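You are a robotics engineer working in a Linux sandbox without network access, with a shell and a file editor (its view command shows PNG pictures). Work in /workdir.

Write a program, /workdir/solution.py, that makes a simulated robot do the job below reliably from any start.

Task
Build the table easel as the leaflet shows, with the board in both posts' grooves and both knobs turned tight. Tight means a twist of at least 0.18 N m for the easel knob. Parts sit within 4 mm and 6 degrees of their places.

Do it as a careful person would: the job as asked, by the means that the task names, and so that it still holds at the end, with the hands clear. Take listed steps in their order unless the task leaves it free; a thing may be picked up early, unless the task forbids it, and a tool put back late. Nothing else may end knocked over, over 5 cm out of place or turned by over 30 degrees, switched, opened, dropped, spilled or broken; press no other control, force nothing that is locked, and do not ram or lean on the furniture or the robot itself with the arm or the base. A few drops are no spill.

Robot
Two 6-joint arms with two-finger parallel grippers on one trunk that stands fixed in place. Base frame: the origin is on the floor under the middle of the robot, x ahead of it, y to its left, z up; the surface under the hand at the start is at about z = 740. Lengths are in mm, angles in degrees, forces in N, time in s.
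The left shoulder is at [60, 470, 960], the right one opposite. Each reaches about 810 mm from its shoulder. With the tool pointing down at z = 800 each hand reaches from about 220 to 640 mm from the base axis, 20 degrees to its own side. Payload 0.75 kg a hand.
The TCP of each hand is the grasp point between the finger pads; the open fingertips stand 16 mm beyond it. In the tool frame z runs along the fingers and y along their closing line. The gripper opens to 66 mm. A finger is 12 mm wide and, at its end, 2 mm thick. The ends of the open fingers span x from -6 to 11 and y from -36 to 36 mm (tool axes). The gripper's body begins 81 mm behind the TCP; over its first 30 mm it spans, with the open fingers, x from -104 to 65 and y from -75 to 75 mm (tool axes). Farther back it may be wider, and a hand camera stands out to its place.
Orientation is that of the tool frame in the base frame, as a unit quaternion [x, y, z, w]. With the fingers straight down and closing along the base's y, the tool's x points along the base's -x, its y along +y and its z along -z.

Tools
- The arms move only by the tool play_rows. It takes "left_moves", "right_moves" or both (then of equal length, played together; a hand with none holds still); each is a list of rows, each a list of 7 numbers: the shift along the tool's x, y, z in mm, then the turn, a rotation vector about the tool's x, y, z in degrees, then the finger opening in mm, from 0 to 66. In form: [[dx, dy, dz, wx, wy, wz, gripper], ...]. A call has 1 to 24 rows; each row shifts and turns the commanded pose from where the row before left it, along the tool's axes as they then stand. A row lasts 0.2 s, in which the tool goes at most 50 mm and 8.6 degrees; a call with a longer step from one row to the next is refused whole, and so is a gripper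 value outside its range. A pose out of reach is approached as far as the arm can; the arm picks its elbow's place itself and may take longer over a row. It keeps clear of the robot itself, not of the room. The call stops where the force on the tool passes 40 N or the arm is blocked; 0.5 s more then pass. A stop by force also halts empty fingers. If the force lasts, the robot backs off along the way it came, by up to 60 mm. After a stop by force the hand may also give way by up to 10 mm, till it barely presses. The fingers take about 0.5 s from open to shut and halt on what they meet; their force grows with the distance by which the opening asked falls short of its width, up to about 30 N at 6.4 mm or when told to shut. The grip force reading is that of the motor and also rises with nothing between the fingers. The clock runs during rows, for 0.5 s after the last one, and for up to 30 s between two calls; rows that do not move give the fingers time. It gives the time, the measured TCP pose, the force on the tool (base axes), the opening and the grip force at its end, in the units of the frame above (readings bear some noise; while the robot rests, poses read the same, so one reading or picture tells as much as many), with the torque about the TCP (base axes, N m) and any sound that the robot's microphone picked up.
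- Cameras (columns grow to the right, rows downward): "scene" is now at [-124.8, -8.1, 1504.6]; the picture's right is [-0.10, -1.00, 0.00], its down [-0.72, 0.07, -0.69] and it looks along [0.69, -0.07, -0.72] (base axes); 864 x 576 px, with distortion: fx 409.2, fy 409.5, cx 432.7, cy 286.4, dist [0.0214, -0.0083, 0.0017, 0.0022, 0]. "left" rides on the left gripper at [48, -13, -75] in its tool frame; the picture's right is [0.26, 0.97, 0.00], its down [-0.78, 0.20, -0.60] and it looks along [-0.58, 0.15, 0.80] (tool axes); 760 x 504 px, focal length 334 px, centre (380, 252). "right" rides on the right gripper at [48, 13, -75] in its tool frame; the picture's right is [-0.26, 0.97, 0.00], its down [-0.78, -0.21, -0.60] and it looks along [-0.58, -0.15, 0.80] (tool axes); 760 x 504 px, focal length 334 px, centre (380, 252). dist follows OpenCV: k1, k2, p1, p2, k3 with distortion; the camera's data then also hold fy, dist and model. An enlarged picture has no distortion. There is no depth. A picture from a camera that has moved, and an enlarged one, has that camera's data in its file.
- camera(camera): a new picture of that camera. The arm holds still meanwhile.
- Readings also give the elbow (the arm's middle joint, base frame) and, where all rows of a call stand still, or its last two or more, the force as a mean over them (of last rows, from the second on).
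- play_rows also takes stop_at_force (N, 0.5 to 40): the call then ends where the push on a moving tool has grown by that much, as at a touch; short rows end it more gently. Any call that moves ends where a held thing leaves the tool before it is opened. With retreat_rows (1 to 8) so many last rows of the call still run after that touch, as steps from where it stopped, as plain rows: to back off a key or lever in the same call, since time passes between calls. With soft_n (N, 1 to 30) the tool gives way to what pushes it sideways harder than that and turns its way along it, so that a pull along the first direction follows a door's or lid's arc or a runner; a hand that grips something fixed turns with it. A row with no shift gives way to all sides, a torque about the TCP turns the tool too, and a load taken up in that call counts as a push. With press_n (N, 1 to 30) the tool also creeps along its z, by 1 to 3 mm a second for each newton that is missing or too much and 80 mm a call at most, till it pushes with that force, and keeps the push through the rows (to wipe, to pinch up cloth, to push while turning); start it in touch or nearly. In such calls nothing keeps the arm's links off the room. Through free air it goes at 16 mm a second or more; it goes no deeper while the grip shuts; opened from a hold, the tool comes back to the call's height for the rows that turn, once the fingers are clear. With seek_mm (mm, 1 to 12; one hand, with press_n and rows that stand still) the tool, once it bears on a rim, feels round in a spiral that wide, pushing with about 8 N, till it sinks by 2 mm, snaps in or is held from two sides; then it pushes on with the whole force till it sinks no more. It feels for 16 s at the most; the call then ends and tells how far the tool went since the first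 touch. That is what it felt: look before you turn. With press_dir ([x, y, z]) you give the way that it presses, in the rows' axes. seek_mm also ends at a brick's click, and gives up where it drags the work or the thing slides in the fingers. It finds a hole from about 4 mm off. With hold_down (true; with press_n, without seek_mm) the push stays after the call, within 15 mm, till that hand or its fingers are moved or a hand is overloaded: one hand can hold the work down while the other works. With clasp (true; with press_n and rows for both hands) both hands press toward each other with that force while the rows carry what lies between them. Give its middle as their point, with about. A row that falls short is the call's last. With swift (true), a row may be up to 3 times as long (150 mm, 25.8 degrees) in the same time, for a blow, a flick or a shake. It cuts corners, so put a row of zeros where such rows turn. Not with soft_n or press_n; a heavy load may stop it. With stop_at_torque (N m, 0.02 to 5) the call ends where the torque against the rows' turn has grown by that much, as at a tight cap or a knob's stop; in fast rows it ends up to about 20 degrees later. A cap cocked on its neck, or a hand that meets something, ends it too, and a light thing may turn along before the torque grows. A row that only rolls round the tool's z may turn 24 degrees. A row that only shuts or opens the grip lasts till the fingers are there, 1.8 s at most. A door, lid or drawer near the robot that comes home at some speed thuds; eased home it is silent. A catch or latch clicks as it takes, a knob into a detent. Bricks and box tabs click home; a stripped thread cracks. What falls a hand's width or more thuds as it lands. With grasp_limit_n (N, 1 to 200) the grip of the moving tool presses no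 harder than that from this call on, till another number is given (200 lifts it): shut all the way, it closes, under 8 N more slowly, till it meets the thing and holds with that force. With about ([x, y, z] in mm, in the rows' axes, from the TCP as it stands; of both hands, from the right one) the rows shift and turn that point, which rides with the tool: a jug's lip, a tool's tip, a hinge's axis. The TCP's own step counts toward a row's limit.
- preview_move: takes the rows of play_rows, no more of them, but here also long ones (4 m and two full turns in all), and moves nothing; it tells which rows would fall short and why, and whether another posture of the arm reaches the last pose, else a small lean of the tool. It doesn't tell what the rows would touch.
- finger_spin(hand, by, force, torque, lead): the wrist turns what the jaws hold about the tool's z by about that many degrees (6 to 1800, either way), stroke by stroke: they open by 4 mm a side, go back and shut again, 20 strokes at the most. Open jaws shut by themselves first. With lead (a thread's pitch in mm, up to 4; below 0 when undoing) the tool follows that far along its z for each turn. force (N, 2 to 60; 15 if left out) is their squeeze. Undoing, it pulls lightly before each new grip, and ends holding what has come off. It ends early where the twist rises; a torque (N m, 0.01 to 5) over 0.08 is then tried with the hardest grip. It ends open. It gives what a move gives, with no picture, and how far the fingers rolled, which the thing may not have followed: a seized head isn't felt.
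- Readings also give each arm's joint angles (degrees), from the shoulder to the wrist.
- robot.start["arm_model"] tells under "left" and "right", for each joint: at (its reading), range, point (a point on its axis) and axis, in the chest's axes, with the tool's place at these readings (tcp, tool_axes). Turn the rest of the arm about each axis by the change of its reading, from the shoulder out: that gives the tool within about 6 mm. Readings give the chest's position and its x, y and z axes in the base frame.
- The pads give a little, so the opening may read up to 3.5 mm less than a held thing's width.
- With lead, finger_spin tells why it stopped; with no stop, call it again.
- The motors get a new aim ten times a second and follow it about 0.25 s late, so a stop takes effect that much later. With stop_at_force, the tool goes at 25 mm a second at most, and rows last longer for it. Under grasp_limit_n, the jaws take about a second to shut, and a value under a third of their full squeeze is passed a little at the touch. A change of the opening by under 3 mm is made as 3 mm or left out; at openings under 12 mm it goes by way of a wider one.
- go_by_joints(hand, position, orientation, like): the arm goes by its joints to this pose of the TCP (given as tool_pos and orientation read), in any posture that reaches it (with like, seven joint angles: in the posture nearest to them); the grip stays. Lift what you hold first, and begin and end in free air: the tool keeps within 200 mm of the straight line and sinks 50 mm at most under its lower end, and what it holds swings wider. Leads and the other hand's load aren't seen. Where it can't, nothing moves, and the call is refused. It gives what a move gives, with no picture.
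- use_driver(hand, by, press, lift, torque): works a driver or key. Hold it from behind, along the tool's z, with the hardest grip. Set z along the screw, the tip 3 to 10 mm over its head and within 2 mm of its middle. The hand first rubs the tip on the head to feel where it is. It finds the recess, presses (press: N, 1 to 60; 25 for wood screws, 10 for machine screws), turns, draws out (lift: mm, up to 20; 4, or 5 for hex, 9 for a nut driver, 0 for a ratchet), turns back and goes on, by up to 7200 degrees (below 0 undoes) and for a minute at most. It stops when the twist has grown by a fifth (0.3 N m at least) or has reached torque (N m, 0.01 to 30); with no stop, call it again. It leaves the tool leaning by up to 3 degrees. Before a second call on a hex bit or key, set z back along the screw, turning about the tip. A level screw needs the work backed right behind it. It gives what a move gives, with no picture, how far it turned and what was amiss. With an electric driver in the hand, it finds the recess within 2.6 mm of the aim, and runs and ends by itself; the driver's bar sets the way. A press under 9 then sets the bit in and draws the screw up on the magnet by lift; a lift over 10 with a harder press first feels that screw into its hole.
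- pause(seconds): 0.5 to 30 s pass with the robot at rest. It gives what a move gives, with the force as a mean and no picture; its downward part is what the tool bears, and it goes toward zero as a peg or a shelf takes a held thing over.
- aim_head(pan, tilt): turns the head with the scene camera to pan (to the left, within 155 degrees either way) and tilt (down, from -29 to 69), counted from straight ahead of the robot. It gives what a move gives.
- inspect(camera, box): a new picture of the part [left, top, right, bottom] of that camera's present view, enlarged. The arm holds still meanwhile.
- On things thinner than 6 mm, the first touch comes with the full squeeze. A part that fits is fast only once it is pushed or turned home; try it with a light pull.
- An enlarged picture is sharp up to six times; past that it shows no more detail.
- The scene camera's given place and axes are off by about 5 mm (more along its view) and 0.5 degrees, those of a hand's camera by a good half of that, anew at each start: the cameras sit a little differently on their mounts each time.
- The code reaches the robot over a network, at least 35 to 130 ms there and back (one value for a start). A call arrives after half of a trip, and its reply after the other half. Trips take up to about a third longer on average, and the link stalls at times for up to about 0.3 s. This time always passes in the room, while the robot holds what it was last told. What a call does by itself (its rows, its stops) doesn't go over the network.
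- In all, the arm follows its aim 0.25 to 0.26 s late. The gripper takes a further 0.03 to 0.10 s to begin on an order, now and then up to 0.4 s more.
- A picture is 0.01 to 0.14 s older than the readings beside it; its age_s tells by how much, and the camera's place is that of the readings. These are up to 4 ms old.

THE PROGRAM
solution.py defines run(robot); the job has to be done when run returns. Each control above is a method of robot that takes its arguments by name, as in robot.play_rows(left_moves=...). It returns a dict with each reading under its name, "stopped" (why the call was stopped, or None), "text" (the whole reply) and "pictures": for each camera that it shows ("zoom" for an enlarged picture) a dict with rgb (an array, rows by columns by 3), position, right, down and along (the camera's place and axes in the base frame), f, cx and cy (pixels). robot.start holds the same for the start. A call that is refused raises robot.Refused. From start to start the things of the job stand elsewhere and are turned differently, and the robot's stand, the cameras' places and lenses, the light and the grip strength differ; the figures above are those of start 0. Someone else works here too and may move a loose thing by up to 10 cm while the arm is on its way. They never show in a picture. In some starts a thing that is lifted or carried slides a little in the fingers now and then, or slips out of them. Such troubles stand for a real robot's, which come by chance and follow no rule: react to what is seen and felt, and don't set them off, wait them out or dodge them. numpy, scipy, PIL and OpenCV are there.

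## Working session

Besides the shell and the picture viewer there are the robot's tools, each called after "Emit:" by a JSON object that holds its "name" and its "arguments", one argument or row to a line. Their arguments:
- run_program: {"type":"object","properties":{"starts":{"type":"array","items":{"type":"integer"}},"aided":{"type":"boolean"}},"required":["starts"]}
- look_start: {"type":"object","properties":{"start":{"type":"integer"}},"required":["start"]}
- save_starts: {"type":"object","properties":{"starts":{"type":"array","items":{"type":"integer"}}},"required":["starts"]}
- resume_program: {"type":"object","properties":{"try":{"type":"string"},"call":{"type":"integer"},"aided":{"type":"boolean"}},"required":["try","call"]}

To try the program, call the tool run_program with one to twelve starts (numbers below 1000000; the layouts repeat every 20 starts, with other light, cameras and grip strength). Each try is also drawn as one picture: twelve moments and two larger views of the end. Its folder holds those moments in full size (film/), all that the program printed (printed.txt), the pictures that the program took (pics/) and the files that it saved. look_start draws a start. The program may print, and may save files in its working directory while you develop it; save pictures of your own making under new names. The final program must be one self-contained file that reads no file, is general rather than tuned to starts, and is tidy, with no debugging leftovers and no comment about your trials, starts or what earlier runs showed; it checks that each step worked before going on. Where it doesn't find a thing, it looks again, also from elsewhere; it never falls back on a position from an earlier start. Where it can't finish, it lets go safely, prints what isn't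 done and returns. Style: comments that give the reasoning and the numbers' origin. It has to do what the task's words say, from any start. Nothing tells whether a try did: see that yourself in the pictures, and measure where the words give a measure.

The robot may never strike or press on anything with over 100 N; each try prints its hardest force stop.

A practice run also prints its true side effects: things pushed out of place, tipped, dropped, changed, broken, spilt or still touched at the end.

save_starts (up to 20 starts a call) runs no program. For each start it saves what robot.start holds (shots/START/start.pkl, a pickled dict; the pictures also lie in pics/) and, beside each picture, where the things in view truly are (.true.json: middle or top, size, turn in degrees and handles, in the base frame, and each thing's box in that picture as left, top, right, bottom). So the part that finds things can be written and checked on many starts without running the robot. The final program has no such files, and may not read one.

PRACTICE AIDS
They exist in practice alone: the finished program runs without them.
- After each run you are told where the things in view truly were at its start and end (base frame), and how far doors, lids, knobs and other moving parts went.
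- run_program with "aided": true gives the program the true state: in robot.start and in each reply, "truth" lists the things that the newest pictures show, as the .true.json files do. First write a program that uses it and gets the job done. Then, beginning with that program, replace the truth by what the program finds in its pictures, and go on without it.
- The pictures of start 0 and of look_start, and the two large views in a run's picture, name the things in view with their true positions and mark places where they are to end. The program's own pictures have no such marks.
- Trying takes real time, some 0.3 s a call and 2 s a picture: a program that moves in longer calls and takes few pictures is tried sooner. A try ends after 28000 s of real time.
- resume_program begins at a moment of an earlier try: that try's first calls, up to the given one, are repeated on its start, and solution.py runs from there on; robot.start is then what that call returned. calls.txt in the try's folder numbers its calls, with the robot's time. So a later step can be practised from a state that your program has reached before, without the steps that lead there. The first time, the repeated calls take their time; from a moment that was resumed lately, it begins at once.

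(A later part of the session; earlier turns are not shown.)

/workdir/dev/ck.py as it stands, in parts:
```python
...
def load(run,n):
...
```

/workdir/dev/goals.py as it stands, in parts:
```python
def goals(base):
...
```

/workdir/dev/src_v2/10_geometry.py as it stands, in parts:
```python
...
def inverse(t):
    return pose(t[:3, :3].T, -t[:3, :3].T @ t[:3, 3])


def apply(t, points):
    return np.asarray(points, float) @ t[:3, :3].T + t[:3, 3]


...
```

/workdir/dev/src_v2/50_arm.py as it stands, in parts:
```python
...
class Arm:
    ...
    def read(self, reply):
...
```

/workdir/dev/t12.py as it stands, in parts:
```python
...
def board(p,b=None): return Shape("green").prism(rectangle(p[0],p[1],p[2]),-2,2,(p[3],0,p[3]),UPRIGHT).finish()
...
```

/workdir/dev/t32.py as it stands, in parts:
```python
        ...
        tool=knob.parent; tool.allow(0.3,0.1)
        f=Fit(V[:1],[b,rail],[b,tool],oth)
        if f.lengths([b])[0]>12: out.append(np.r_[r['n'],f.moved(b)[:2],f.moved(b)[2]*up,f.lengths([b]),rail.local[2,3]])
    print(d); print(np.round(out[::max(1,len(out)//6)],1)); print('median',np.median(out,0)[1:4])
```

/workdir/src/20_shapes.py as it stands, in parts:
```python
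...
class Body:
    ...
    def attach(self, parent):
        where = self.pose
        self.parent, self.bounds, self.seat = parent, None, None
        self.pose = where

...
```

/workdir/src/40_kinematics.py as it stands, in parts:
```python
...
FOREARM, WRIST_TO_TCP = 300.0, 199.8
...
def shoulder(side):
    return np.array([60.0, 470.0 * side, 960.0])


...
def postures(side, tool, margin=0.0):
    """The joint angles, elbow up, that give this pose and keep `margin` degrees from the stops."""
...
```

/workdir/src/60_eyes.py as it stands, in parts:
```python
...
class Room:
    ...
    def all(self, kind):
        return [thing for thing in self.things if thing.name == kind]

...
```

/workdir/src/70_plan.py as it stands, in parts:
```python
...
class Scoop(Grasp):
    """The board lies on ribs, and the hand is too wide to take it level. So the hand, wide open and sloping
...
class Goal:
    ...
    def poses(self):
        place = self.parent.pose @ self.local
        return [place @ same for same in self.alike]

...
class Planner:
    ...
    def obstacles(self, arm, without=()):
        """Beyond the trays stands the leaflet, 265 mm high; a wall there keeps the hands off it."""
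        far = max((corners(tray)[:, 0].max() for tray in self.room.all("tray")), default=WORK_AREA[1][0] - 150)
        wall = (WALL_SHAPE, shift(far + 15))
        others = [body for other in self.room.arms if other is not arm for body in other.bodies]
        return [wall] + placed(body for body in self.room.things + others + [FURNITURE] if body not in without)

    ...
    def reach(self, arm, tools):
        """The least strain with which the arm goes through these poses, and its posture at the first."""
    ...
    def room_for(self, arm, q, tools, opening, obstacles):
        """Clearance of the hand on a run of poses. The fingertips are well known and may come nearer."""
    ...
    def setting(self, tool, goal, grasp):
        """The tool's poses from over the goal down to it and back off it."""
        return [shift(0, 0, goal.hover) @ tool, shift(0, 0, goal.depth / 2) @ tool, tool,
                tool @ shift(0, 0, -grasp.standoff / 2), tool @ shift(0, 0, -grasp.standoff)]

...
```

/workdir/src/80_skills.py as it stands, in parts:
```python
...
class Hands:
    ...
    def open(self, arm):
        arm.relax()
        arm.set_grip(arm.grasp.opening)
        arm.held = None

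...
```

```bash
cd /workdir; python3 dev/brief.py 022_start{62,63,64,65,68,69,70,71,77} | sed 's/<[0-9]* spun[^>]*> *//g' | grep -E "==|board|rail" | cut -c1-330
```

```text
== 022_start62
[310] board -> board 20.3 left: {RELOC left 16 0.97 [ 8.8   0.11 -1.6  -0.24  0.47  0.45]} S152 s127 s102 s77 s54 s30 s6 s1 END 0.9/0.5 0°
[374] rail -> rail 4.9 right: S18 p15 s2 s2 p2 END 0.7/1.0 2°
[557] right knob -> right knob 0.1 right: {rail T} S3 p3 {rail T} S4 p4 {rail T} <599 TROUBLE advance the rail isn't where it was expected > {post T} <610 TROUBLE advance the post isn't where it was expected > S3 p3 S3 p3 S3 p3 S3 p3 S3 p3 S3 p3 S3 p3 S3 p3 S3 p3 S3 p3 <741 TROUBLE advance the knob doesn't go in >
== 022_start63
[375] board -> board 18.3 left: S156 p153 s127 s101 s77 s53 s29 s6 s1 END 0.6/0.7 0°
[444] rail -> rail 6.7 right: S22 p21 S21 p17 s3 s3 p2 s3 END 4.8/1.1 2°
== 022_start64
[351] board -> board 18.2 left: S154 p152 s125 s102 s79 s57 s35 s14 s2 s1 END 1.1/0.5 0° {cup T}
[422] rail -> rail 6.0 right: S20 p18 s3 s2 p2 END 1.6/1.0 2° {post T}
== 022_start65
[371] board -> board 19.0 left: S158 p157 S156 p153 s127 s104 s80 s59 s38 s16 s0 END 1.0/-0.8 1° {cup T} {cup T}
[453] rail -> rail 5.4 right: S21 p19 s0 END 0.4/0.4 2°
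== 022_start68
[334] board -> board 16.8 left: S153 p152 s127 s102 s78 s54 s29 s5 s1 END 0.9/0.9 0°
[403] rail -> rail 5.9 right: S17 s2 s2 END 0.5/0.7 2°
== 022_start69
[65] base [372.3  -0.0] -90.9 wanted [374.7   0.  ] -89.9 {rail T} {post T}
[335] board -> board 17.5 left: S158 p152 s124 s98 s72 s50 s29 s8 s-0 END 1.2/0.3 0° {cup T} {cup T}
[403] rail -> rail 6.5 right: S21 p17 s1 END 1.0/0.6 2°
== 022_start70
[345] board -> board 20.7 left: {RELOC left 38 1.0 [ 8.79  0.49 -0.86  0.1   0.45  0.38]} S157 p156 u150 s125 s103 s83 s64 s41 s21 s3 s3 p4 s3 p4 END 2.2/0.7 1° {cup T} {cup T}
[428] rail -> rail 8.9 right: S24 p20 u15 s3 s3 p2 s3 p3 END 2.3/1.8 1°
== 022_start71
[357] board -> board 22.6 left: {RELOC left 26 1.0 [ 6.69 -7.73 12.28 -1.43 -0.85 -1.4 ]} S156 p153 s126 s99 s76 s50 s27 s5 s1 END 1.5/0.4 0° {cup T} {cup T}
[426] rail -> rail 4.7 right: S21 p18 s2 s1 END 1.0/0.8 2° {post T}
== 022_start77
[444] board -> board 13.7 left: S154 p153 s129 s105 s80 s56 s32 s8 s1 END 1.5/0.4 0°
[512] rail -> rail 8.7 right: S19 p12 s1 s2 END 0.8/0.8 2°
[936] right cup -> right cup 4.1 left: S20 p20 u18 p18 u19 p19 S22 p20 u15 s-0 END 0.1/0.4 0° {board T}
```

```bash
cd /workdir; sed -i 's/if f.lengths(\[b\])\[0\]>12:/if f.lengths([b])[1]>8:/; s/f=Fit(V\[:1\],\[b,rail\],\[b,tool\],oth)/f=Fit(V,[b,rail],[b,tool],oth)/' dev/t32.py; python3 dev/t32.py 62 65 69 77 64 70 2>&1 | tail -60
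```

```text
022_start62
[[439.    0.3   0.   -0.7  24.6  26.  164.3]
 [610.    0.1  -0.    0.4  25.4  29.4 164.8]
 [654.   -0.1   0.    0.3  18.1  21.3 164.8]
 [693.   -0.1   0.   -0.3   6.8  15.5 164.8]
 [786.   -0.2   0.   -0.2  21.3  26.6 164.8]
 [837.   -0.3   0.1   0.3  19.2  19.2 164.6]]
median [-0.12  0.03  0.05]
022_start65
[[513.    0.   -0.   -1.   22.5  26.4 164.6]
 [681.   -0.   -0.   -0.4  16.   26.6 164.8]
 [709.   -0.2   0.1  -0.1  15.8  21.2 164.8]
 [754.    0.1  -0.    0.1  23.8  26.6 164.8]
 [780.    0.1   0.    0.5  26.9  29.4 164.8]
 [825.   -0.1   0.1   0.7   8.7  17.4 164.8]
 [858.    0.1  -0.    0.2  17.2  19.5 164.8]]
median [-0.02  0.01 -0.02]
022_start69
[[461.   -0.    0.   -0.3  21.9  27.5 164.4]
 [618.    0.1  -0.   -0.    7.5   9.  164.5]
 [639.    0.1  -0.    0.3  13.7  25.4 164.6]
 [654.    0.2  -0.1   0.7  19.6  21.1 164.6]
 [678.    0.1  -0.    0.3  11.4  21.5 164.7]
 [691.    0.3  -0.1   0.4  11.2  20.2 164.6]]
median [ 0.14 -0.04  0.39]
022_start77
[[575.    0.2   0.2   0.4  29.4  33.2 164.2]
 [589.    0.2   0.2   0.3  30.6  33.1 164.2]
 [603.    0.1   0.1   0.2  31.3  33.1 164.1]
 [617.   -0.1  -0.1  -0.1  26.   29.3 164.1]
 [631.   -0.1  -0.1   0.2  30.5  33.5 164.1]
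 [776.    0.2   0.    0.3  49.5  53.8 164.3]
 [793.   -0.2   0.   -0.1  15.6  16.9 164.4]]
median [0.07 0.02 0.18]
022_start64
[[489.   -0.2  -0.1   0.6  16.8  17.7 164.3]
 [618.   -0.1   0.   -0.1  17.2  23.2 164.6]
 [621.    0.   -0.   -0.1  12.   12.  164.7]
 [632.    0.1  -0.    0.2  15.7  20.3 164.8]
 [635.    0.2  -0.    0.   15.4  15.4 164.8]
 [642.   -0.1   0.    0.3  19.5  24.1 164.8]
 [645.   -0.1   0.   -0.    8.7   8.7 164.8]]
median [-0.05 -0.    0.04]
022_start70
[[504.    0.1   0.2  -0.2  31.1  44.8 164.7]
 [507.    0.1   0.2  -0.6  24.8  27.5 164.7]
 [649.   -0.1   0.   -0.2  17.   27.  164.7]
 [652.   -0.    0.    0.   10.3  11.8 164.7]]
median [ 0.03  0.1  -0.18]
```

```bash
cd /workdir; grep -h TIGHT runs/022_start*/notes.txt | cut -c1-60; grep -E "^\[(58[0-9]|59[0-9]|60[0-9]|610)\]" runs/022_start62/notes.txt | grep -v nudge | cut -c1-200; python3 dev/fits.py 022_start62 599 610 440
```

```text
[553] TIGHT 2 0.9 6.04 [0.12 0.09 0.11 0.08 0.1  0.11 0.09]
[995] TIGHT 2 -0.1 6.04 [0.12 0.1  0.12 0.11 0.11 0.11 0.09]
[737] TIGHT 2 0.7 6.05 [0.13 0.08 0.13 0.05 0.09 0.08 0.11]
[885] TIGHT 2 -0.1 6.07 [0.12 0.12 0.12 0.1  0.14 0.15 0.1 ]
[598] TIGHT 2 1.0 6.05 [0.12 0.11 0.13 0.08 0.09 0.09 0.08]
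[770] TIGHT 2 -0.5 6.06 [0.08 0.12 0.08 0.12 0.05 0.07 0.07]
[632] TIGHT 2 0.1 6.05 [0.06 0.03 0.09 0.06 0.08 0.12 0.08]
[997] TIGHT 2 -0.8 6.08 [0.15 0.1  0.14 0.14 0.13 0.11 0.11]
[571] TIGHT 2 1.0 6.05 [0.11 0.14 0.11 0.09 0.12 0.07 0.09]
[715] TIGHT 2 -0.3 6.02 [0.07 0.15 0.09 0.08 0.09 0.09 0.09]
[592] TIGHT 2 -0.1 6.04 [0.11 0.06 0.08 0.09 0.08 0.08 0.08]
[830] TIGHT 2 -0.3 6.05 [0.12 0.12 0.17 0.09 0.14 0.13 0.1 ]
[628] TIGHT 2 0.2 6.05 [0.1  0.1  0.08 0.13 0.08 0.12 0.08]
[774] TIGHT 2 -0.2 6.05 [0.12 0.09 0.09 0.09 0.12 0.15 0.17]
[615] TIGHT 2 0.2 6.04 [0.11 0.09 0.09 0.12 0.1  0.07 0.1 ]
[752] TIGHT 2 0.7 6.09 [0.13 0.08 0.11 0.11 0.13 0.06 0.08]
[752] TIGHT 2 0.8 6.06 [0.11 0.1  0.07 0.09 0.1  0.15 0.1 ]
[932] TIGHT 2 -0.2 6.08 [0.1  0.11 0.12 0.12 0.13 0.11 0.12]
[582]    settled [-0.02 -0.4   7.49]
[583]    pushed 0 [0.71 0.46 3.26]
[584]    pressed [0.74 0.12 3.27]
[587]       fit astray rail 0.38 | [ 0.15  0.14  0.06  0.05 -0.09 -0.02] | 0.91 0.92
[587]    refind rail True [ 1.    2.3  -2.41 -3.55  0.95  1.28] 
[587]       fit  rail 0.45 | [-0.03  0.15  0.14  0.03 -0.04  0.  ] | 0.91 0.88
[587]    seen [ 1.    0.47 12.78] [-0.24 -0.65  0.  ]
[590]       fit  rail 0.41 | [-0.06  0.04 -0.04 -0.02  0.01  0.01] | 0.90 0.95
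[590]    seen [-0.84 -0.06 10.55] [-0.25 -0.23 -0.  ]
[591]    settled [0.41 0.13 7.18]
[592]    pushed 1 [-0.04 -0.51  3.61]
[593]    pressed [ 0.06 -0.53  3.61]
[596]       fit  rail 0.40 | [-0.09  0.03 -0.14 -0.04 -0.04  0.02] | 0.90 0.94
[596]    seen [ 0.31 -0.45 12.78] [-0.47 -0.14  0.  ]
[599]       fit astray rail 0.37 | [-0.04  0.04 -0.04  0.01 -0.02  0.03] | 0.91 0.96
[599]    refind rail True [-0.85 -1.72  2.03  3.4  -0.69 -0.79] 
[599]       fit  rail 0.31 | [ 0.02  0.03 -0.1   0.01 -0.02  0.02] | 0.91 0.90
[599] TROUBLE advance the rail isn't where it was expected 
[605]       fit   | | 0.90
[605] CHECKPOINT
[610]       fit astray post 0.37 | [-0.74 -0.12  0.33 -0.06  0.04  0.03] | 0.91 0.89
[610]    refind post True [ 0.28  0.38 -0.21 -0.41  0.19  1.3 ] 
[610]       fit  post 0.28 | [-0.73 -0.13  0.31 -0.07  0.05  0.03] | 0.90 0.89
[610] TROUBLE advance the post isn't where it was expected 
599 base 0.97 board 0.91 roll 0.95 rail 0.30 post 0.90 post 0.89 fork 0.82 fork 0.88 knob 0.78 finger 0.90 finger 0.82
610 base 0.96 board 0.95 rail 0.92 post 0.31 knob 0.94 finger 0.93 finger 0.98 post 0.66
439 base 0.97 roll 0.97 rail 0.89 post 0.65 fork 0.94 cup 0.73 knob 1.00 finger 0.60 finger 0.56 post 0.67
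```

View /workdir/dev/a.png

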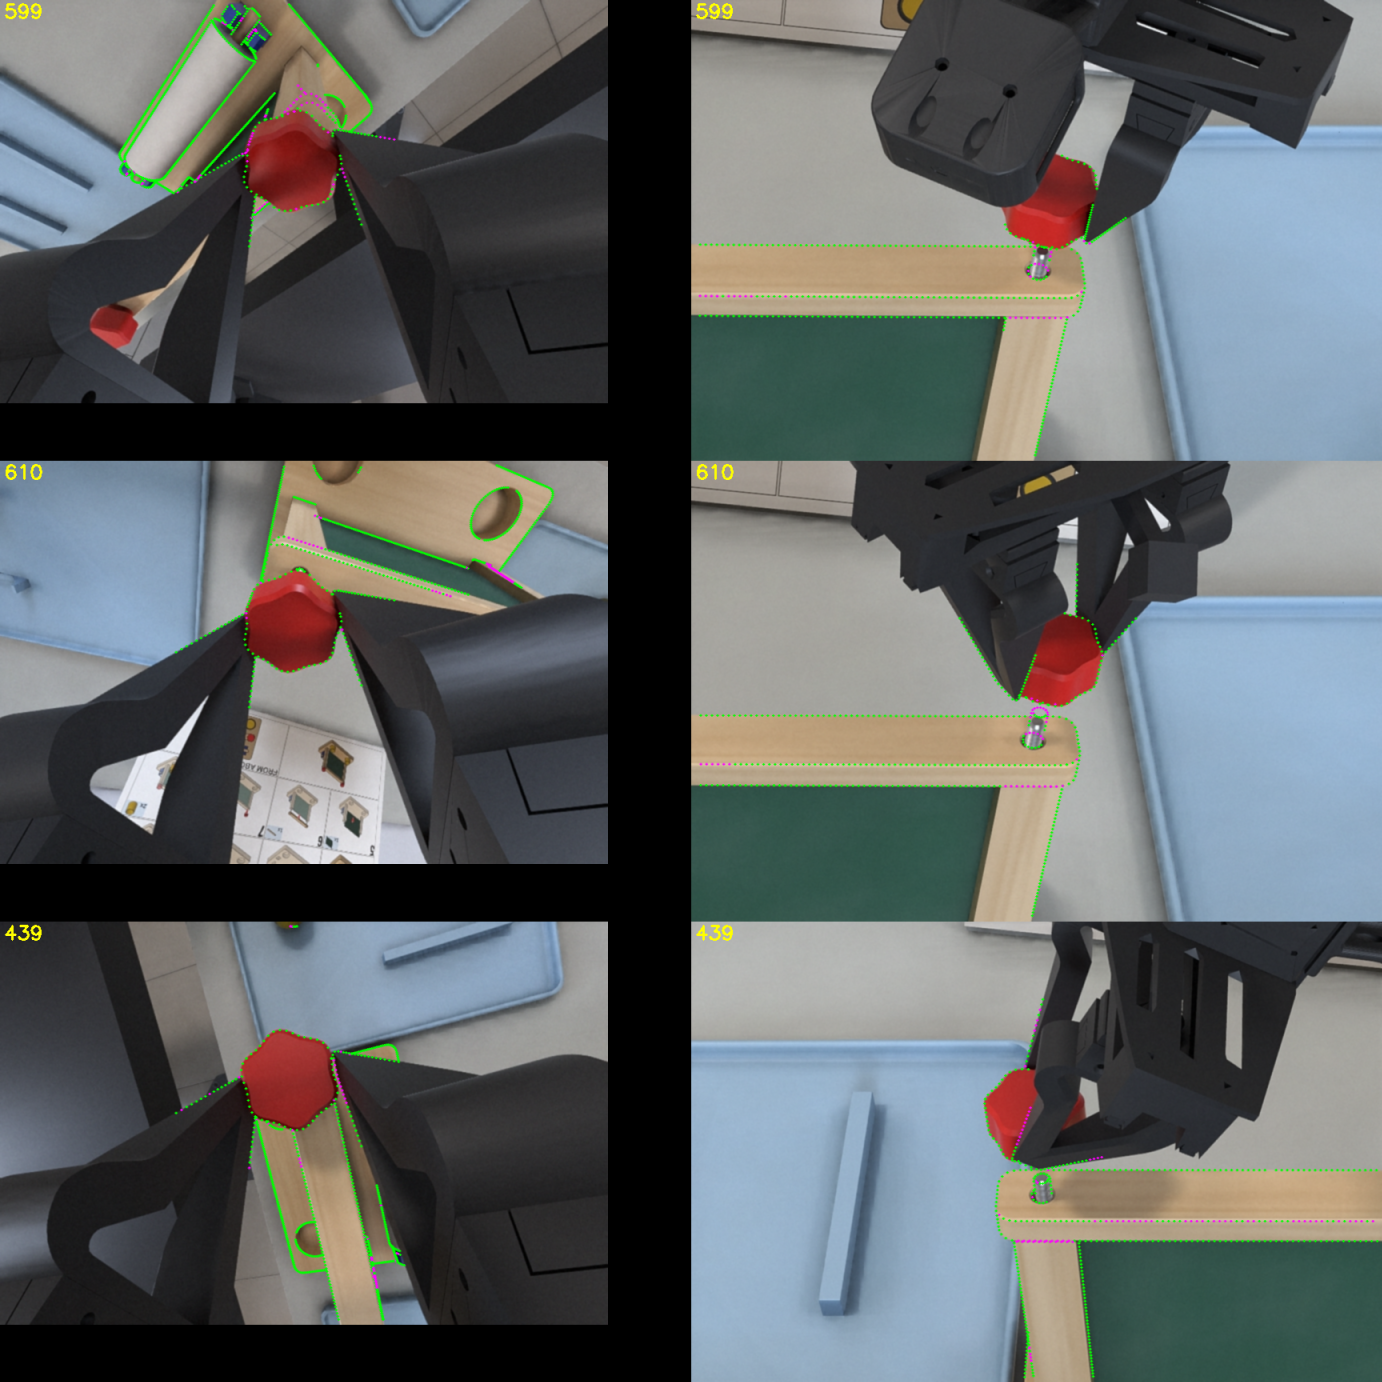

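```bash
cd /workdir; grep -E "^\[(3[4-9][0-9])\]" runs/022_start73/notes.txt | grep -v nudge | cut -c1-220 | head -50; python3 dev/brief.py 022_start73 | tail -8 | cut -c1-400; python3 dev/fits.py 022_start73 355 360 365
```

```text
[342]       fit   | [-0.15 -0.   -0.12  0.02  0.06 -0.  ] | 0.96 0.95
[342] END post [-0.35  0.01  1.07] [0.07 0.4  0.24]
[345]       fit  roll 0.61 fork 0.63 | | 0.88
[345] CHECKPOINT
[345] PLAN board -> board 16.3 left [ 5.45  0.   67.31] [-53.  33. 115.  68.  66. -39.] [ -54.   29.   43.  -19.   85. -148.]
[350]       fit  cup 0.50 | [-0.53 -0.24 -0.11 -0.05  0.23  0.11] | 1.00 0.95
[353]       fit   | [-0.01  0.35  0.23 -0.   -0.02  0.09] | 0.98 0.97
[354] at grasp [ 0.13 -1.11  0.46  0.05  0.14 -0.04]
[355] closed 6.5 4
[358]       fit   | [ 0.22  0.13  0.17 -0.05 -0.06  0.06] | 1.00 1.00
[358] lifted 3.1 [-1.61 -0.7   2.04 -0.6   0.47 -0.28]
[359] REFUSED go_by_joints it found no way there; nothing moved
[365]       fit  post 0.60 | [-0.02 -0.37 -0.27 -0.11 -0.19  0.04] | 0.95 0.91
[365]    seen [ -0.15 -15.27 170.99   0.26 -14.41 188.96] [-5.46 -0.04  0.13]
[365] TROUBLE advance the left hand can't bring the board there as it holds it 
[369] REFUSED go_by_joints it found no way there; nothing moved
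[372]       fit  roll 0.61 fork 0.61 | | 0.87
[372] CHECKPOINT
[372] PLAN put down -> board []
[372] TROUBLE advance the left hand can't bring the board there as it holds it 
[377]       fit  fork 0.59 | | 0.89
[378]    refind fork True [-1.15 -0.36  0.5  -0.03  0.84 -0.46] 
[378] CHECKPOINT
[378] PLAN put down -> board []
[378] TROUBLE advance the left hand can't bring the board there as it holds it 
[384]       fit  roll 0.63 | | 0.88
[384] CHECKPOINT
[384] PLAN put down -> board []
[384] TROUBLE advance the left hand can't bring the board there as it holds it 
[389]       fit   | | 0.88
[389] CHECKPOINT
[389] PLAN put down -> board []
[389] TROUBLE advance the left hand can't bring the board there as it holds it 
[395]       fit  roll 0.60 fork 0.55 | | 0.88
[396]    refind roll True [-0.12  0.16 -0.46  1.49  0.09  0.09] 
[397]    refind fork True [ 0.96 -0.01  0.02  0.01 -1.07  0.01] 
[397] CHECKPOINT
[397] PLAN put down -> board []
[397] TROUBLE advance the left hand can't bring the board there as it holds it 
[345] board -> board 16.3 left: <365 TROUBLE advance the left hand can't bring the board there as it holds it >
[372] put down -> board: <372 TROUBLE advance the left hand can't bring the board there as it holds it > {fork T}
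[378] put down -> board: <378 TROUBLE advance the left hand can't bring the board there as it holds it >
[384] put down -> board: <384 TROUBLE advance the left hand can't bring the board there as it holds it >
[389] put down -> board: <389 TROUBLE advance the left hand can't bring the board there as it holds it > {roll T} {fork T}
[397] put down -> board: <397 TROUBLE advance the left hand can't bring the board there as it holds it >
[402] put down -> board: <402 TROUBLE advance the left hand can't bring the board there as it holds it > {fork T}
[409] put down -> board: <409 TROUBLE advance the left hand can't bring the board there as it holds it > {fork T} {board F} <424 lost board [276.96 520.41 846.01] False> {cup F} <425 lost cup [326.92 363.76 771.04] False> {cup T} <433 found board [253.11 480.32 742.  ] [-0. -1.  0.]> <434 found cup [318.62 317.08 771.  ] [ 0. -0.  1.]>
353 board 0.97 cup 1.00 finger 1.00 finger 1.00 base 1.00 post 0.69 cup 1.00
358 board 0.99 finger 1.00 finger 1.00
365 base 0.90 board 0.94 roll 0.95 post 0.83 fork 0.94 finger 0.92 finger 1.00 post 0.60 fork 0.85
```

View /workdir/dev/a.png

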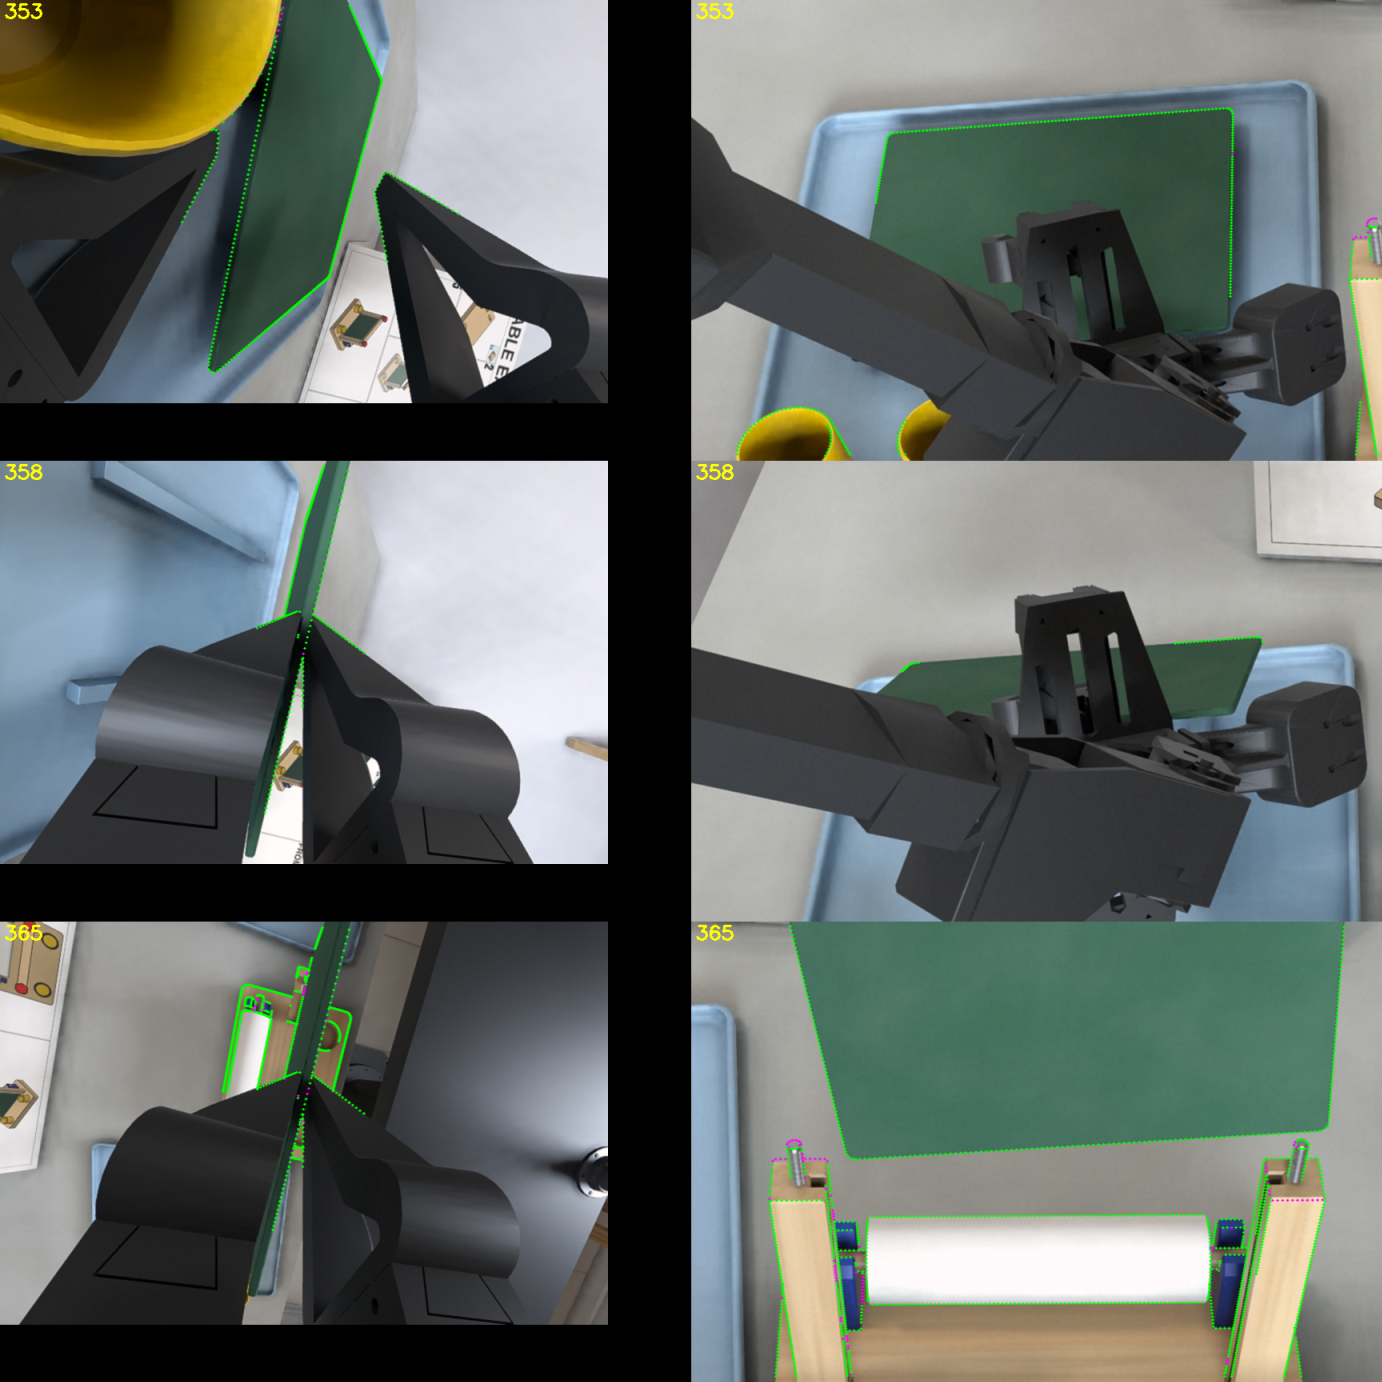

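```bash
cd /workdir; cat dev/ck.py; cat dev/ed.py; cat dev/build.sh; cat src/40_kinematics.py; grep -h "seen" runs/022_start{62,63,64,65,68,69,70,71,77}/notes.txt | awk '{ if (NF>=10) print }' | grep -E " 1[789][0-9]\.[0-9]+ " | cut -c1-120 | head -30
```

```text
exec(open('/workdir/dev/lib.py').read())
import time
note=print
checkpoint=trace_fit=lambda *a:None
class _R: pass
def load(run,n):
    d='/workdir/runs/'+run; r=_R(); r.start=readlog(d)[0][2]; B=Builder(r); R=B.room
    f=sorted((int(os.path.basename(p)[2:-4]),p) for p in glob.glob(d+'/ck*.pkl')); c=pickle.load(open([p for k,p in f if k<=n][-1],'rb')); R.head.local=c['head']
    for a,s in zip(R.arms,c['arms']):
        a.camera.local=s.pop('cam'); a.__dict__.update(s); a.update_bodies()
    R.things=[Body(n,SHAPES[n],l) for n,l,*_ in c['things']]
    for t,(n,l,p,play,pivot) in zip(R.things,c['things']): t.parent=None if p is None else R.things[p]; t.play=t.doubt=play; t.pivot=pivot
    p=loadpic(sorted(glob.glob(d+'/pics/*_scene.png'))[1][:-4]); R.whole=View(p,R.head,stated_pose(p)); B.list_goals()
    for t in R.things:
        if not t.parent: t.lay()
    for g,k,tight in zip(B.goals,c['goals'],c.get('tight',[1]*11)):
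        if k is not None: g.seat(R.things[k],B.base); g.tight=tight
    return B
def sub(p,a,b,n=1):
    p='/workdir/src/'+[f for f in __import__('os').listdir('/workdir/src') if f.startswith(str(p))][0]
    s=open(p).read(); assert s.count(a)>=1,(p,a[:60]); open(p,'w').write(s.replace(a,b) if n==0 else s.replace(a,b,n))
def between(p,a,b,new):
    p='/workdir/src/'+[f for f in __import__('os').listdir('/workdir/src') if f.startswith(str(p))][0]
    s=open(p).read(); i=s.index(a); j=s.index(b,i) if b else len(s); open(p,'w').write(s[:i]+new+s[j:])
#!/bin/bash
# build.sh [experiment file or -] [checkpoint file]
cd /workdir
{ cat src/[0-9]*.py; [ -n "$1" ] && [ "$1" != - ] && cat $1
  if [ -n "$2" ]; then echo "_CK='$(base64 -w0 $2)'"; echo "_N0=$(basename $2 .pkl | sed 's/ck0*//')"; else echo "_CK=None;_N0=0"; fi
  cat dev/logger.py; } > solution.py
python3 -c "import runpy; runpy.run_path('solution.py')"

# ---------------------------------------------------------------------------
# The arms' kinematics. Link lengths and ranges are those of robot.start["arm_model"].
# Joints: waist, shoulder, elbow, forearm roll, wrist pitch, wrist roll. The left arm's
# readings mirror the right one's; here both are counted as the right arm's.
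# ---------------------------------------------------------------------------

SIDE = dict(left=1, right=-1)
UPPER_ARM = np.array([59.55, 0, 300])
FOREARM, WRIST_TO_TCP = 300.0, 199.8
JOINT_LOW = np.array([-175, -104, 2, -175, -105, -175])
JOINT_HIGH = np.array([175, 70, 178, 175, 126, 175])
JOINT_AXES = np.array([Z, Y, Y, X, Y, X])
FLANGE = frame(X, -Z, (WRIST_TO_TCP, 0, 0))


def shoulder(side):
    return np.array([60.0, 470.0 * side, 960.0])


def links(side, q):
    """The frames just after each joint, and the tool's."""
    steps = (shift(*shoulder(side)), np.eye(4), shift(*UPPER_ARM) @ turn(Y, -90), np.eye(4), shift(FOREARM), np.eye(4))
    frames, t = [], np.eye(4)
    for step, axis, angle in zip(steps, JOINT_AXES, q):
        t = t @ step @ turn(axis, angle)
        frames.append(t)
    return frames + [t @ FLANGE]


def forward(side, q):
    return links(side, q)[-1]


def jacobian(side, q):
    """The tool's shift and turn, in the room's axes, for a degree of each joint."""
    frames = np.array(links(side, q))
    axes = np.einsum("jab,jb->ja", frames[:6, :3, :3], JOINT_AXES)
    return np.c_[np.radians(np.cross(axes, frames[6, :3, 3] - frames[:6, :3, 3])), axes].T


def postures(side, tool, margin=0.0):
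    """The joint angles, elbow up, that give this pose and keep `margin` degrees from the stops."""
    wrist = apply(tool, [0, 0, -WRIST_TO_TCP]) - shoulder(side)
    out, span, upper = np.hypot(*wrist[:2]), np.linalg.norm(wrist), np.linalg.norm(UPPER_ARM)
    if not 60 < span < upper + FOREARM - 1e-3:
        return []
    rise = np.degrees(np.arctan2(wrist[2], out) + np.arccos((upper ** 2 + span ** 2 - FOREARM ** 2) / (2 * upper * span)))
    bend = np.degrees(np.arccos((span ** 2 - upper ** 2 - FOREARM ** 2) / (2 * upper * FOREARM)))
    crank = np.degrees(np.arctan2(UPPER_ARM[0], UPPER_ARM[2]))
    arm = [heading(wrist), 90 - rise - crank, bend + crank]
    r = (turn(Z, arm[0]) @ turn(Y, arm[1] + arm[2] - 90))[:3, :3].T @ tool[:3, :3] @ FLANGE[:3, :3].T
    found = []
    for s in (1, -1):
        q = np.r_[arm, np.degrees([np.arctan2(s * r[1, 0], -s * r[2, 0]), s * np.arccos(np.clip(r[0, 0], -1, 1)),
                                   np.arctan2(s * r[0, 1], s * r[0, 2])])]
        if np.all((q > JOINT_LOW + margin) & (q < JOINT_HIGH - margin)):
            found.append(q)
    return found


[331]    seen [ -2.14  -2.25 187.51  -1.88  -2.25 186.65] [0.26 0.29 0.08]
[398]    seen [ -1.6    2.   186.87  -0.64   2.03 184.83] [0.61 0.29 0.29]
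[372]    seen [  3.59  -0.24 189.21   4.76  -0.23 189.15] [ 0.02 -0.03  0.35]
[392]    seen [  0.18  -1.05 187.79   0.89  -1.05 188.72] [-0.28  0.65  0.21]
[409]    seen [  1.18   1.4  170.33   1.51   1.46 165.51] [1.47 0.35 0.1 ]
[357]    seen [ -0.63   0.89 188.06  -0.24   0.9  186.9 ] [0.35 0.31 0.12]
[355]    seen [ -3.84   2.29 183.    -4.58   2.3  183.4 ] [-0.1   1.23 -0.23]
[366]    seen [ -6.8    0.18 183.3  -10.07   0.24 181.16] [ 0.67  1.35 -0.98]
[378]    seen [ -0.39  -7.55 176.91   0.16  -7.36 185.49] [-2.6   0.72  0.15]
[466]    seen [  1.68  -1.2  186.9    0.91  -1.19 187.05] [-0.05 -0.22 -0.23]
```

```bash
cd /workdir; cat > dev/t33.py <<'E'
exec(open('/workdir/dev/ck.py').read())
B=load('022_start73',372); R=B.room; P=B.planner; arm=R.arms[0]; board=R.all('board')[0]
board.attach(arm.tool); arm.held=board; arm.opening=3.1
g=Scoop(1,0,0,1,30); arm.grasp=g; g.local=inverse(board.local); goal=B.goals[5]
print('tool in board',g.local[:3,3],g.local[:3,2])
for end in goal.poses():
    tool=end@g.local
    if tool[2,2]>0.4: continue
    print('tool',tool[:3,3],tool[:3,2])
    for k,t in enumerate(P.setting(tool,goal,g)):
        w=apply(t,[0,0,-WRIST_TO_TCP])-shoulder(1); print('  ',k,round(np.linalg.norm(w)),[q.round() for q in arm.postures(t,-30)])
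    c,q=P.reach(arm,P.setting(tool,goal,g)); print(c,q)
    if q is not None: print([P.room_for(arm,q,[t],g.opening,P.obstacles(arm,[board])) for t in P.setting(tool,goal,g)])
E
python3 dev/t33.py; grep -h "PLAN board" runs/022_start*/notes.txt
```

```text
tool in board [-2.13 -0.44 83.69] [ 0.35  0.01 -0.94]
tool [333.23 -15.06 931.94] [ 0.01 -0.35 -0.94]
   0 604 []
   1 549 [array([ -55.,   29.,   60.,  -16.,   72., -145.]), array([-55.,  29.,  60., 164., -74.,  35.])]
   2 520 [array([ -55.,   31.,   72.,  -17.,   59., -142.]), array([-55.,  31.,  72., 163., -60.,  38.])]
   3 520 [array([ -55.,   29.,   72.,  -17.,   61., -142.]), array([-55.,  29.,  72., 163., -63.,  38.])]
   4 521 [array([ -54.,   27.,   72.,  -17.,   63., -142.]), array([-54.,  27.,  72., 163., -65.,  38.])]
inf None
tool [334.12 -19.32 931.94] [-0.01  0.35 -0.94]
   0 714 []
   1 668 []
   2 644 []
   3 655 []
   4 667 []
inf None
[310] PLAN board -> board 20.3 left [-8.55  0.   67.31] [-54.  35. 111.  76.  66. 147.] [-53.  33.  35. -17.  92.  37.]
[375] PLAN board -> board 18.3 left [-8.55  0.   67.31] [-49.  28. 128. -87. -59. -45.] [-54.  25.  49. -11.  83.  36.]
[351] PLAN board -> board 18.2 left [-8.55  0.   67.31] [-57.  32. 118.  79.  65. 138.] [-54.  26.  47. -13.  85.  35.]
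[371] PLAN board -> board 19.0 left [ 5.45  0.   67.31] [-54.  32. 119.  79.  62. -39.] [ -54.   32.   38.  -17.   88. -146.]
[334] PLAN board -> board 16.8 left [-24.29   0.    66.59] [-44.  25. 139. -73. -57. -63.] [-54.  24.  49.  -6.  94.  34.]
[335] PLAN board -> board 17.5 left [ 5.45  0.   67.31] [-42.  32. 117.  76.  59. -38.] [ -49.   30.   40.  -21.   86. -140.]
[345] PLAN board -> board 20.7 left [-8.55  0.   67.31] [-44.  34. 113.  77.  61. 143.] [-45.  33.  34. -22.  93.  39.]
[357] PLAN board -> board 22.6 left [-22.55   0.    67.31] [-60.  34. 113.  76.  62. 140.] [-56.  33.  35. -14.  87.  28.]
[345] PLAN board -> board 16.3 left [ 5.45  0.   67.31] [-53.  33. 115.  68.  66. -39.] [ -54.   29.   43.  -19.   85. -148.]
[444] PLAN board -> board 13.7 left [-26.12   0.    66.15] [-28.  23. 151. -33. -61. -87.] [-51.  21.  52.  -4.  98.  33.]
```

```bash
cd /workdir; grep -E "^\[(1[5-9][0-9])\]" runs/022_start78/notes.txt | grep -v nudge | cut -c1-200 | head -60; ls runs/022_start78/ runs/022_start78/pics | tail -30 | tr '\n' ' '
```

```text
[151]       fit  post 0.62 | [ 0.1   0.14 -0.06  0.01 -0.02  0.03] | 0.89 0.99
[151] END fork [ 0.27  0.14 -0.23] [0.36 0.33 0.05]
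[154]       fit   | | 0.89
[154] CHECKPOINT
[154] PLAN paper roll -> paper roll 4.0 right [0. 0. 0.] [10. 29. 98. -2. 45.  6.] [ 55.  44.  70. -27.  45. -26.]
[159]       fit   | [ 1.3   0.72 -1.31  0.28 -0.04  0.2 ] | 1.00 0.96
[162]       fit   | [-0.1   0.23 -0.05  0.14 -0.06  0.01] | 1.00 0.96
[163] at grasp [ 0.12 -0.54 -0.45 -0.08  0.19  0.1 ]
[164] closed 41.4 42
[167]       fit   | [-0.25 -0.14 -0.29  0.09 -0.06 -0.01] | 1.00 0.98
[167] lifted 41.4 [-0.43 -0.02 -0.24 -0.04 -0.05  0.18]
[168] STOPPED go_by_joints stopped (right hand): the held thing left the tool; the commanded pose is now the measured one
[168] TROUBLE advance the right arm was stopped: stopped (right hand): the held thing left the tool; the commanded pose is now the measured one 
[176]       fit  roll 0.12 rail 0.50 | | 0.79
[177]    refind roll False [-70.05 388.32  37.68  -9.35  -9.62  89.16] free
[177]    lost roll [ 535.49 -388.05  766.04] False
[178]    refind rail True [ 1.    0.21 -0.92 -0.3  -0.1  -0.06] 
[180]    cand roll [   0.85  535.02 -316.     32.  ] 0.72
[180]    found roll [ 530.57 -316.58  766.9 ] [-1.  0.  0.]
[180] CHECKPOINT
[180] PLAN paper roll -> paper roll 4.0 right [0. 0. 0.] [ 16.  31.  94.   3.  47. -21.] [ 55.  44.  70. -27.  45. -26.]
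[185]       fit astray roll 0.23 | [ 0.34 -0.28 -0.12  0.01 -0.07  0.26] | 0.77 0.77
[185]    refind roll False [-9.05  1.97  1.2  -0.31  0.37  2.83] 
[185]       fit  roll 0.23 | [ 0.4  -0.32 -0.14  0.02 -0.06  0.28] | 0.70 0.77
[185] TROUBLE advance the roll isn't where it was expected 
[189]       fit  roll 0.50 | | 0.89
[190]    refind roll True [ 1.49  2.82  1.2   0.51 -0.7   0.98] 
[190] CHECKPOINT
[190] PLAN paper roll -> paper roll 4.4 right [0. 0. 0.] [ 17.  31.  94.   4.  48. -22.] [ 56.  44.  69. -27.  46. -26.]
[195]       fit astray roll 0.24 finger 0.62 | [ 0.07  0.02 -0.08  0.01 -0.1   0.24] | 0.78 0.76
[195]    refind roll False [-6.77  1.25  0.   -0.86  1.1   1.81] 
[195]       fit  roll 0.23 finger 0.62 | [ 0.14 -0.02 -0.11  0.02 -0.13  0.21] | 0.78 0.76
[195] TROUBLE advance the roll isn't where it was expected 
[199]       fit   | | 0.90
[199] CHECKPOINT
[199] PLAN paper roll -> paper roll 5.2 right [0. 0. 0.] [ 17.  31.  94.   4.  48. -22.] [ 56.  44.  69. -27.  46. -26.]
248_right.json 248_right.png 249_zoom.json 249_zoom.png 253_zoom.json 253_zoom.png 255_zoom.json 255_zoom.png 257_right.json 257_right.png 258_zoom.json 258_zoom.png 263_zoom.json 263_zoom.png 265_zoom.json 265_zoom.png 267_right.json 267_right.png 268_zoom.json 268_zoom.png 272_zoom.json 272_zoom.png 274_zoom.json 274_zoom.png 277_right.json 277_right.png 278_zoom.json 278_zoom.png 282_zoom.json 282_zoom.png 
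```

```bash
cd /workdir; python3 dev/fits.py 022_start78 167 185 189
```

```text
167 roll 0.90 rail 0.99 post 0.97 finger 1.00 finger 0.92
185 rail 0.94 post 0.84 post 0.79 roll 0.23 finger 0.94 finger 0.67 knob 1.00
189 base 0.97 board 0.96 rail 0.75 post 0.79 post 0.89 fork 0.89 fork 0.89 cup 0.89 cup 0.90 knob 0.91 knob 1.00 roll 0.51
```

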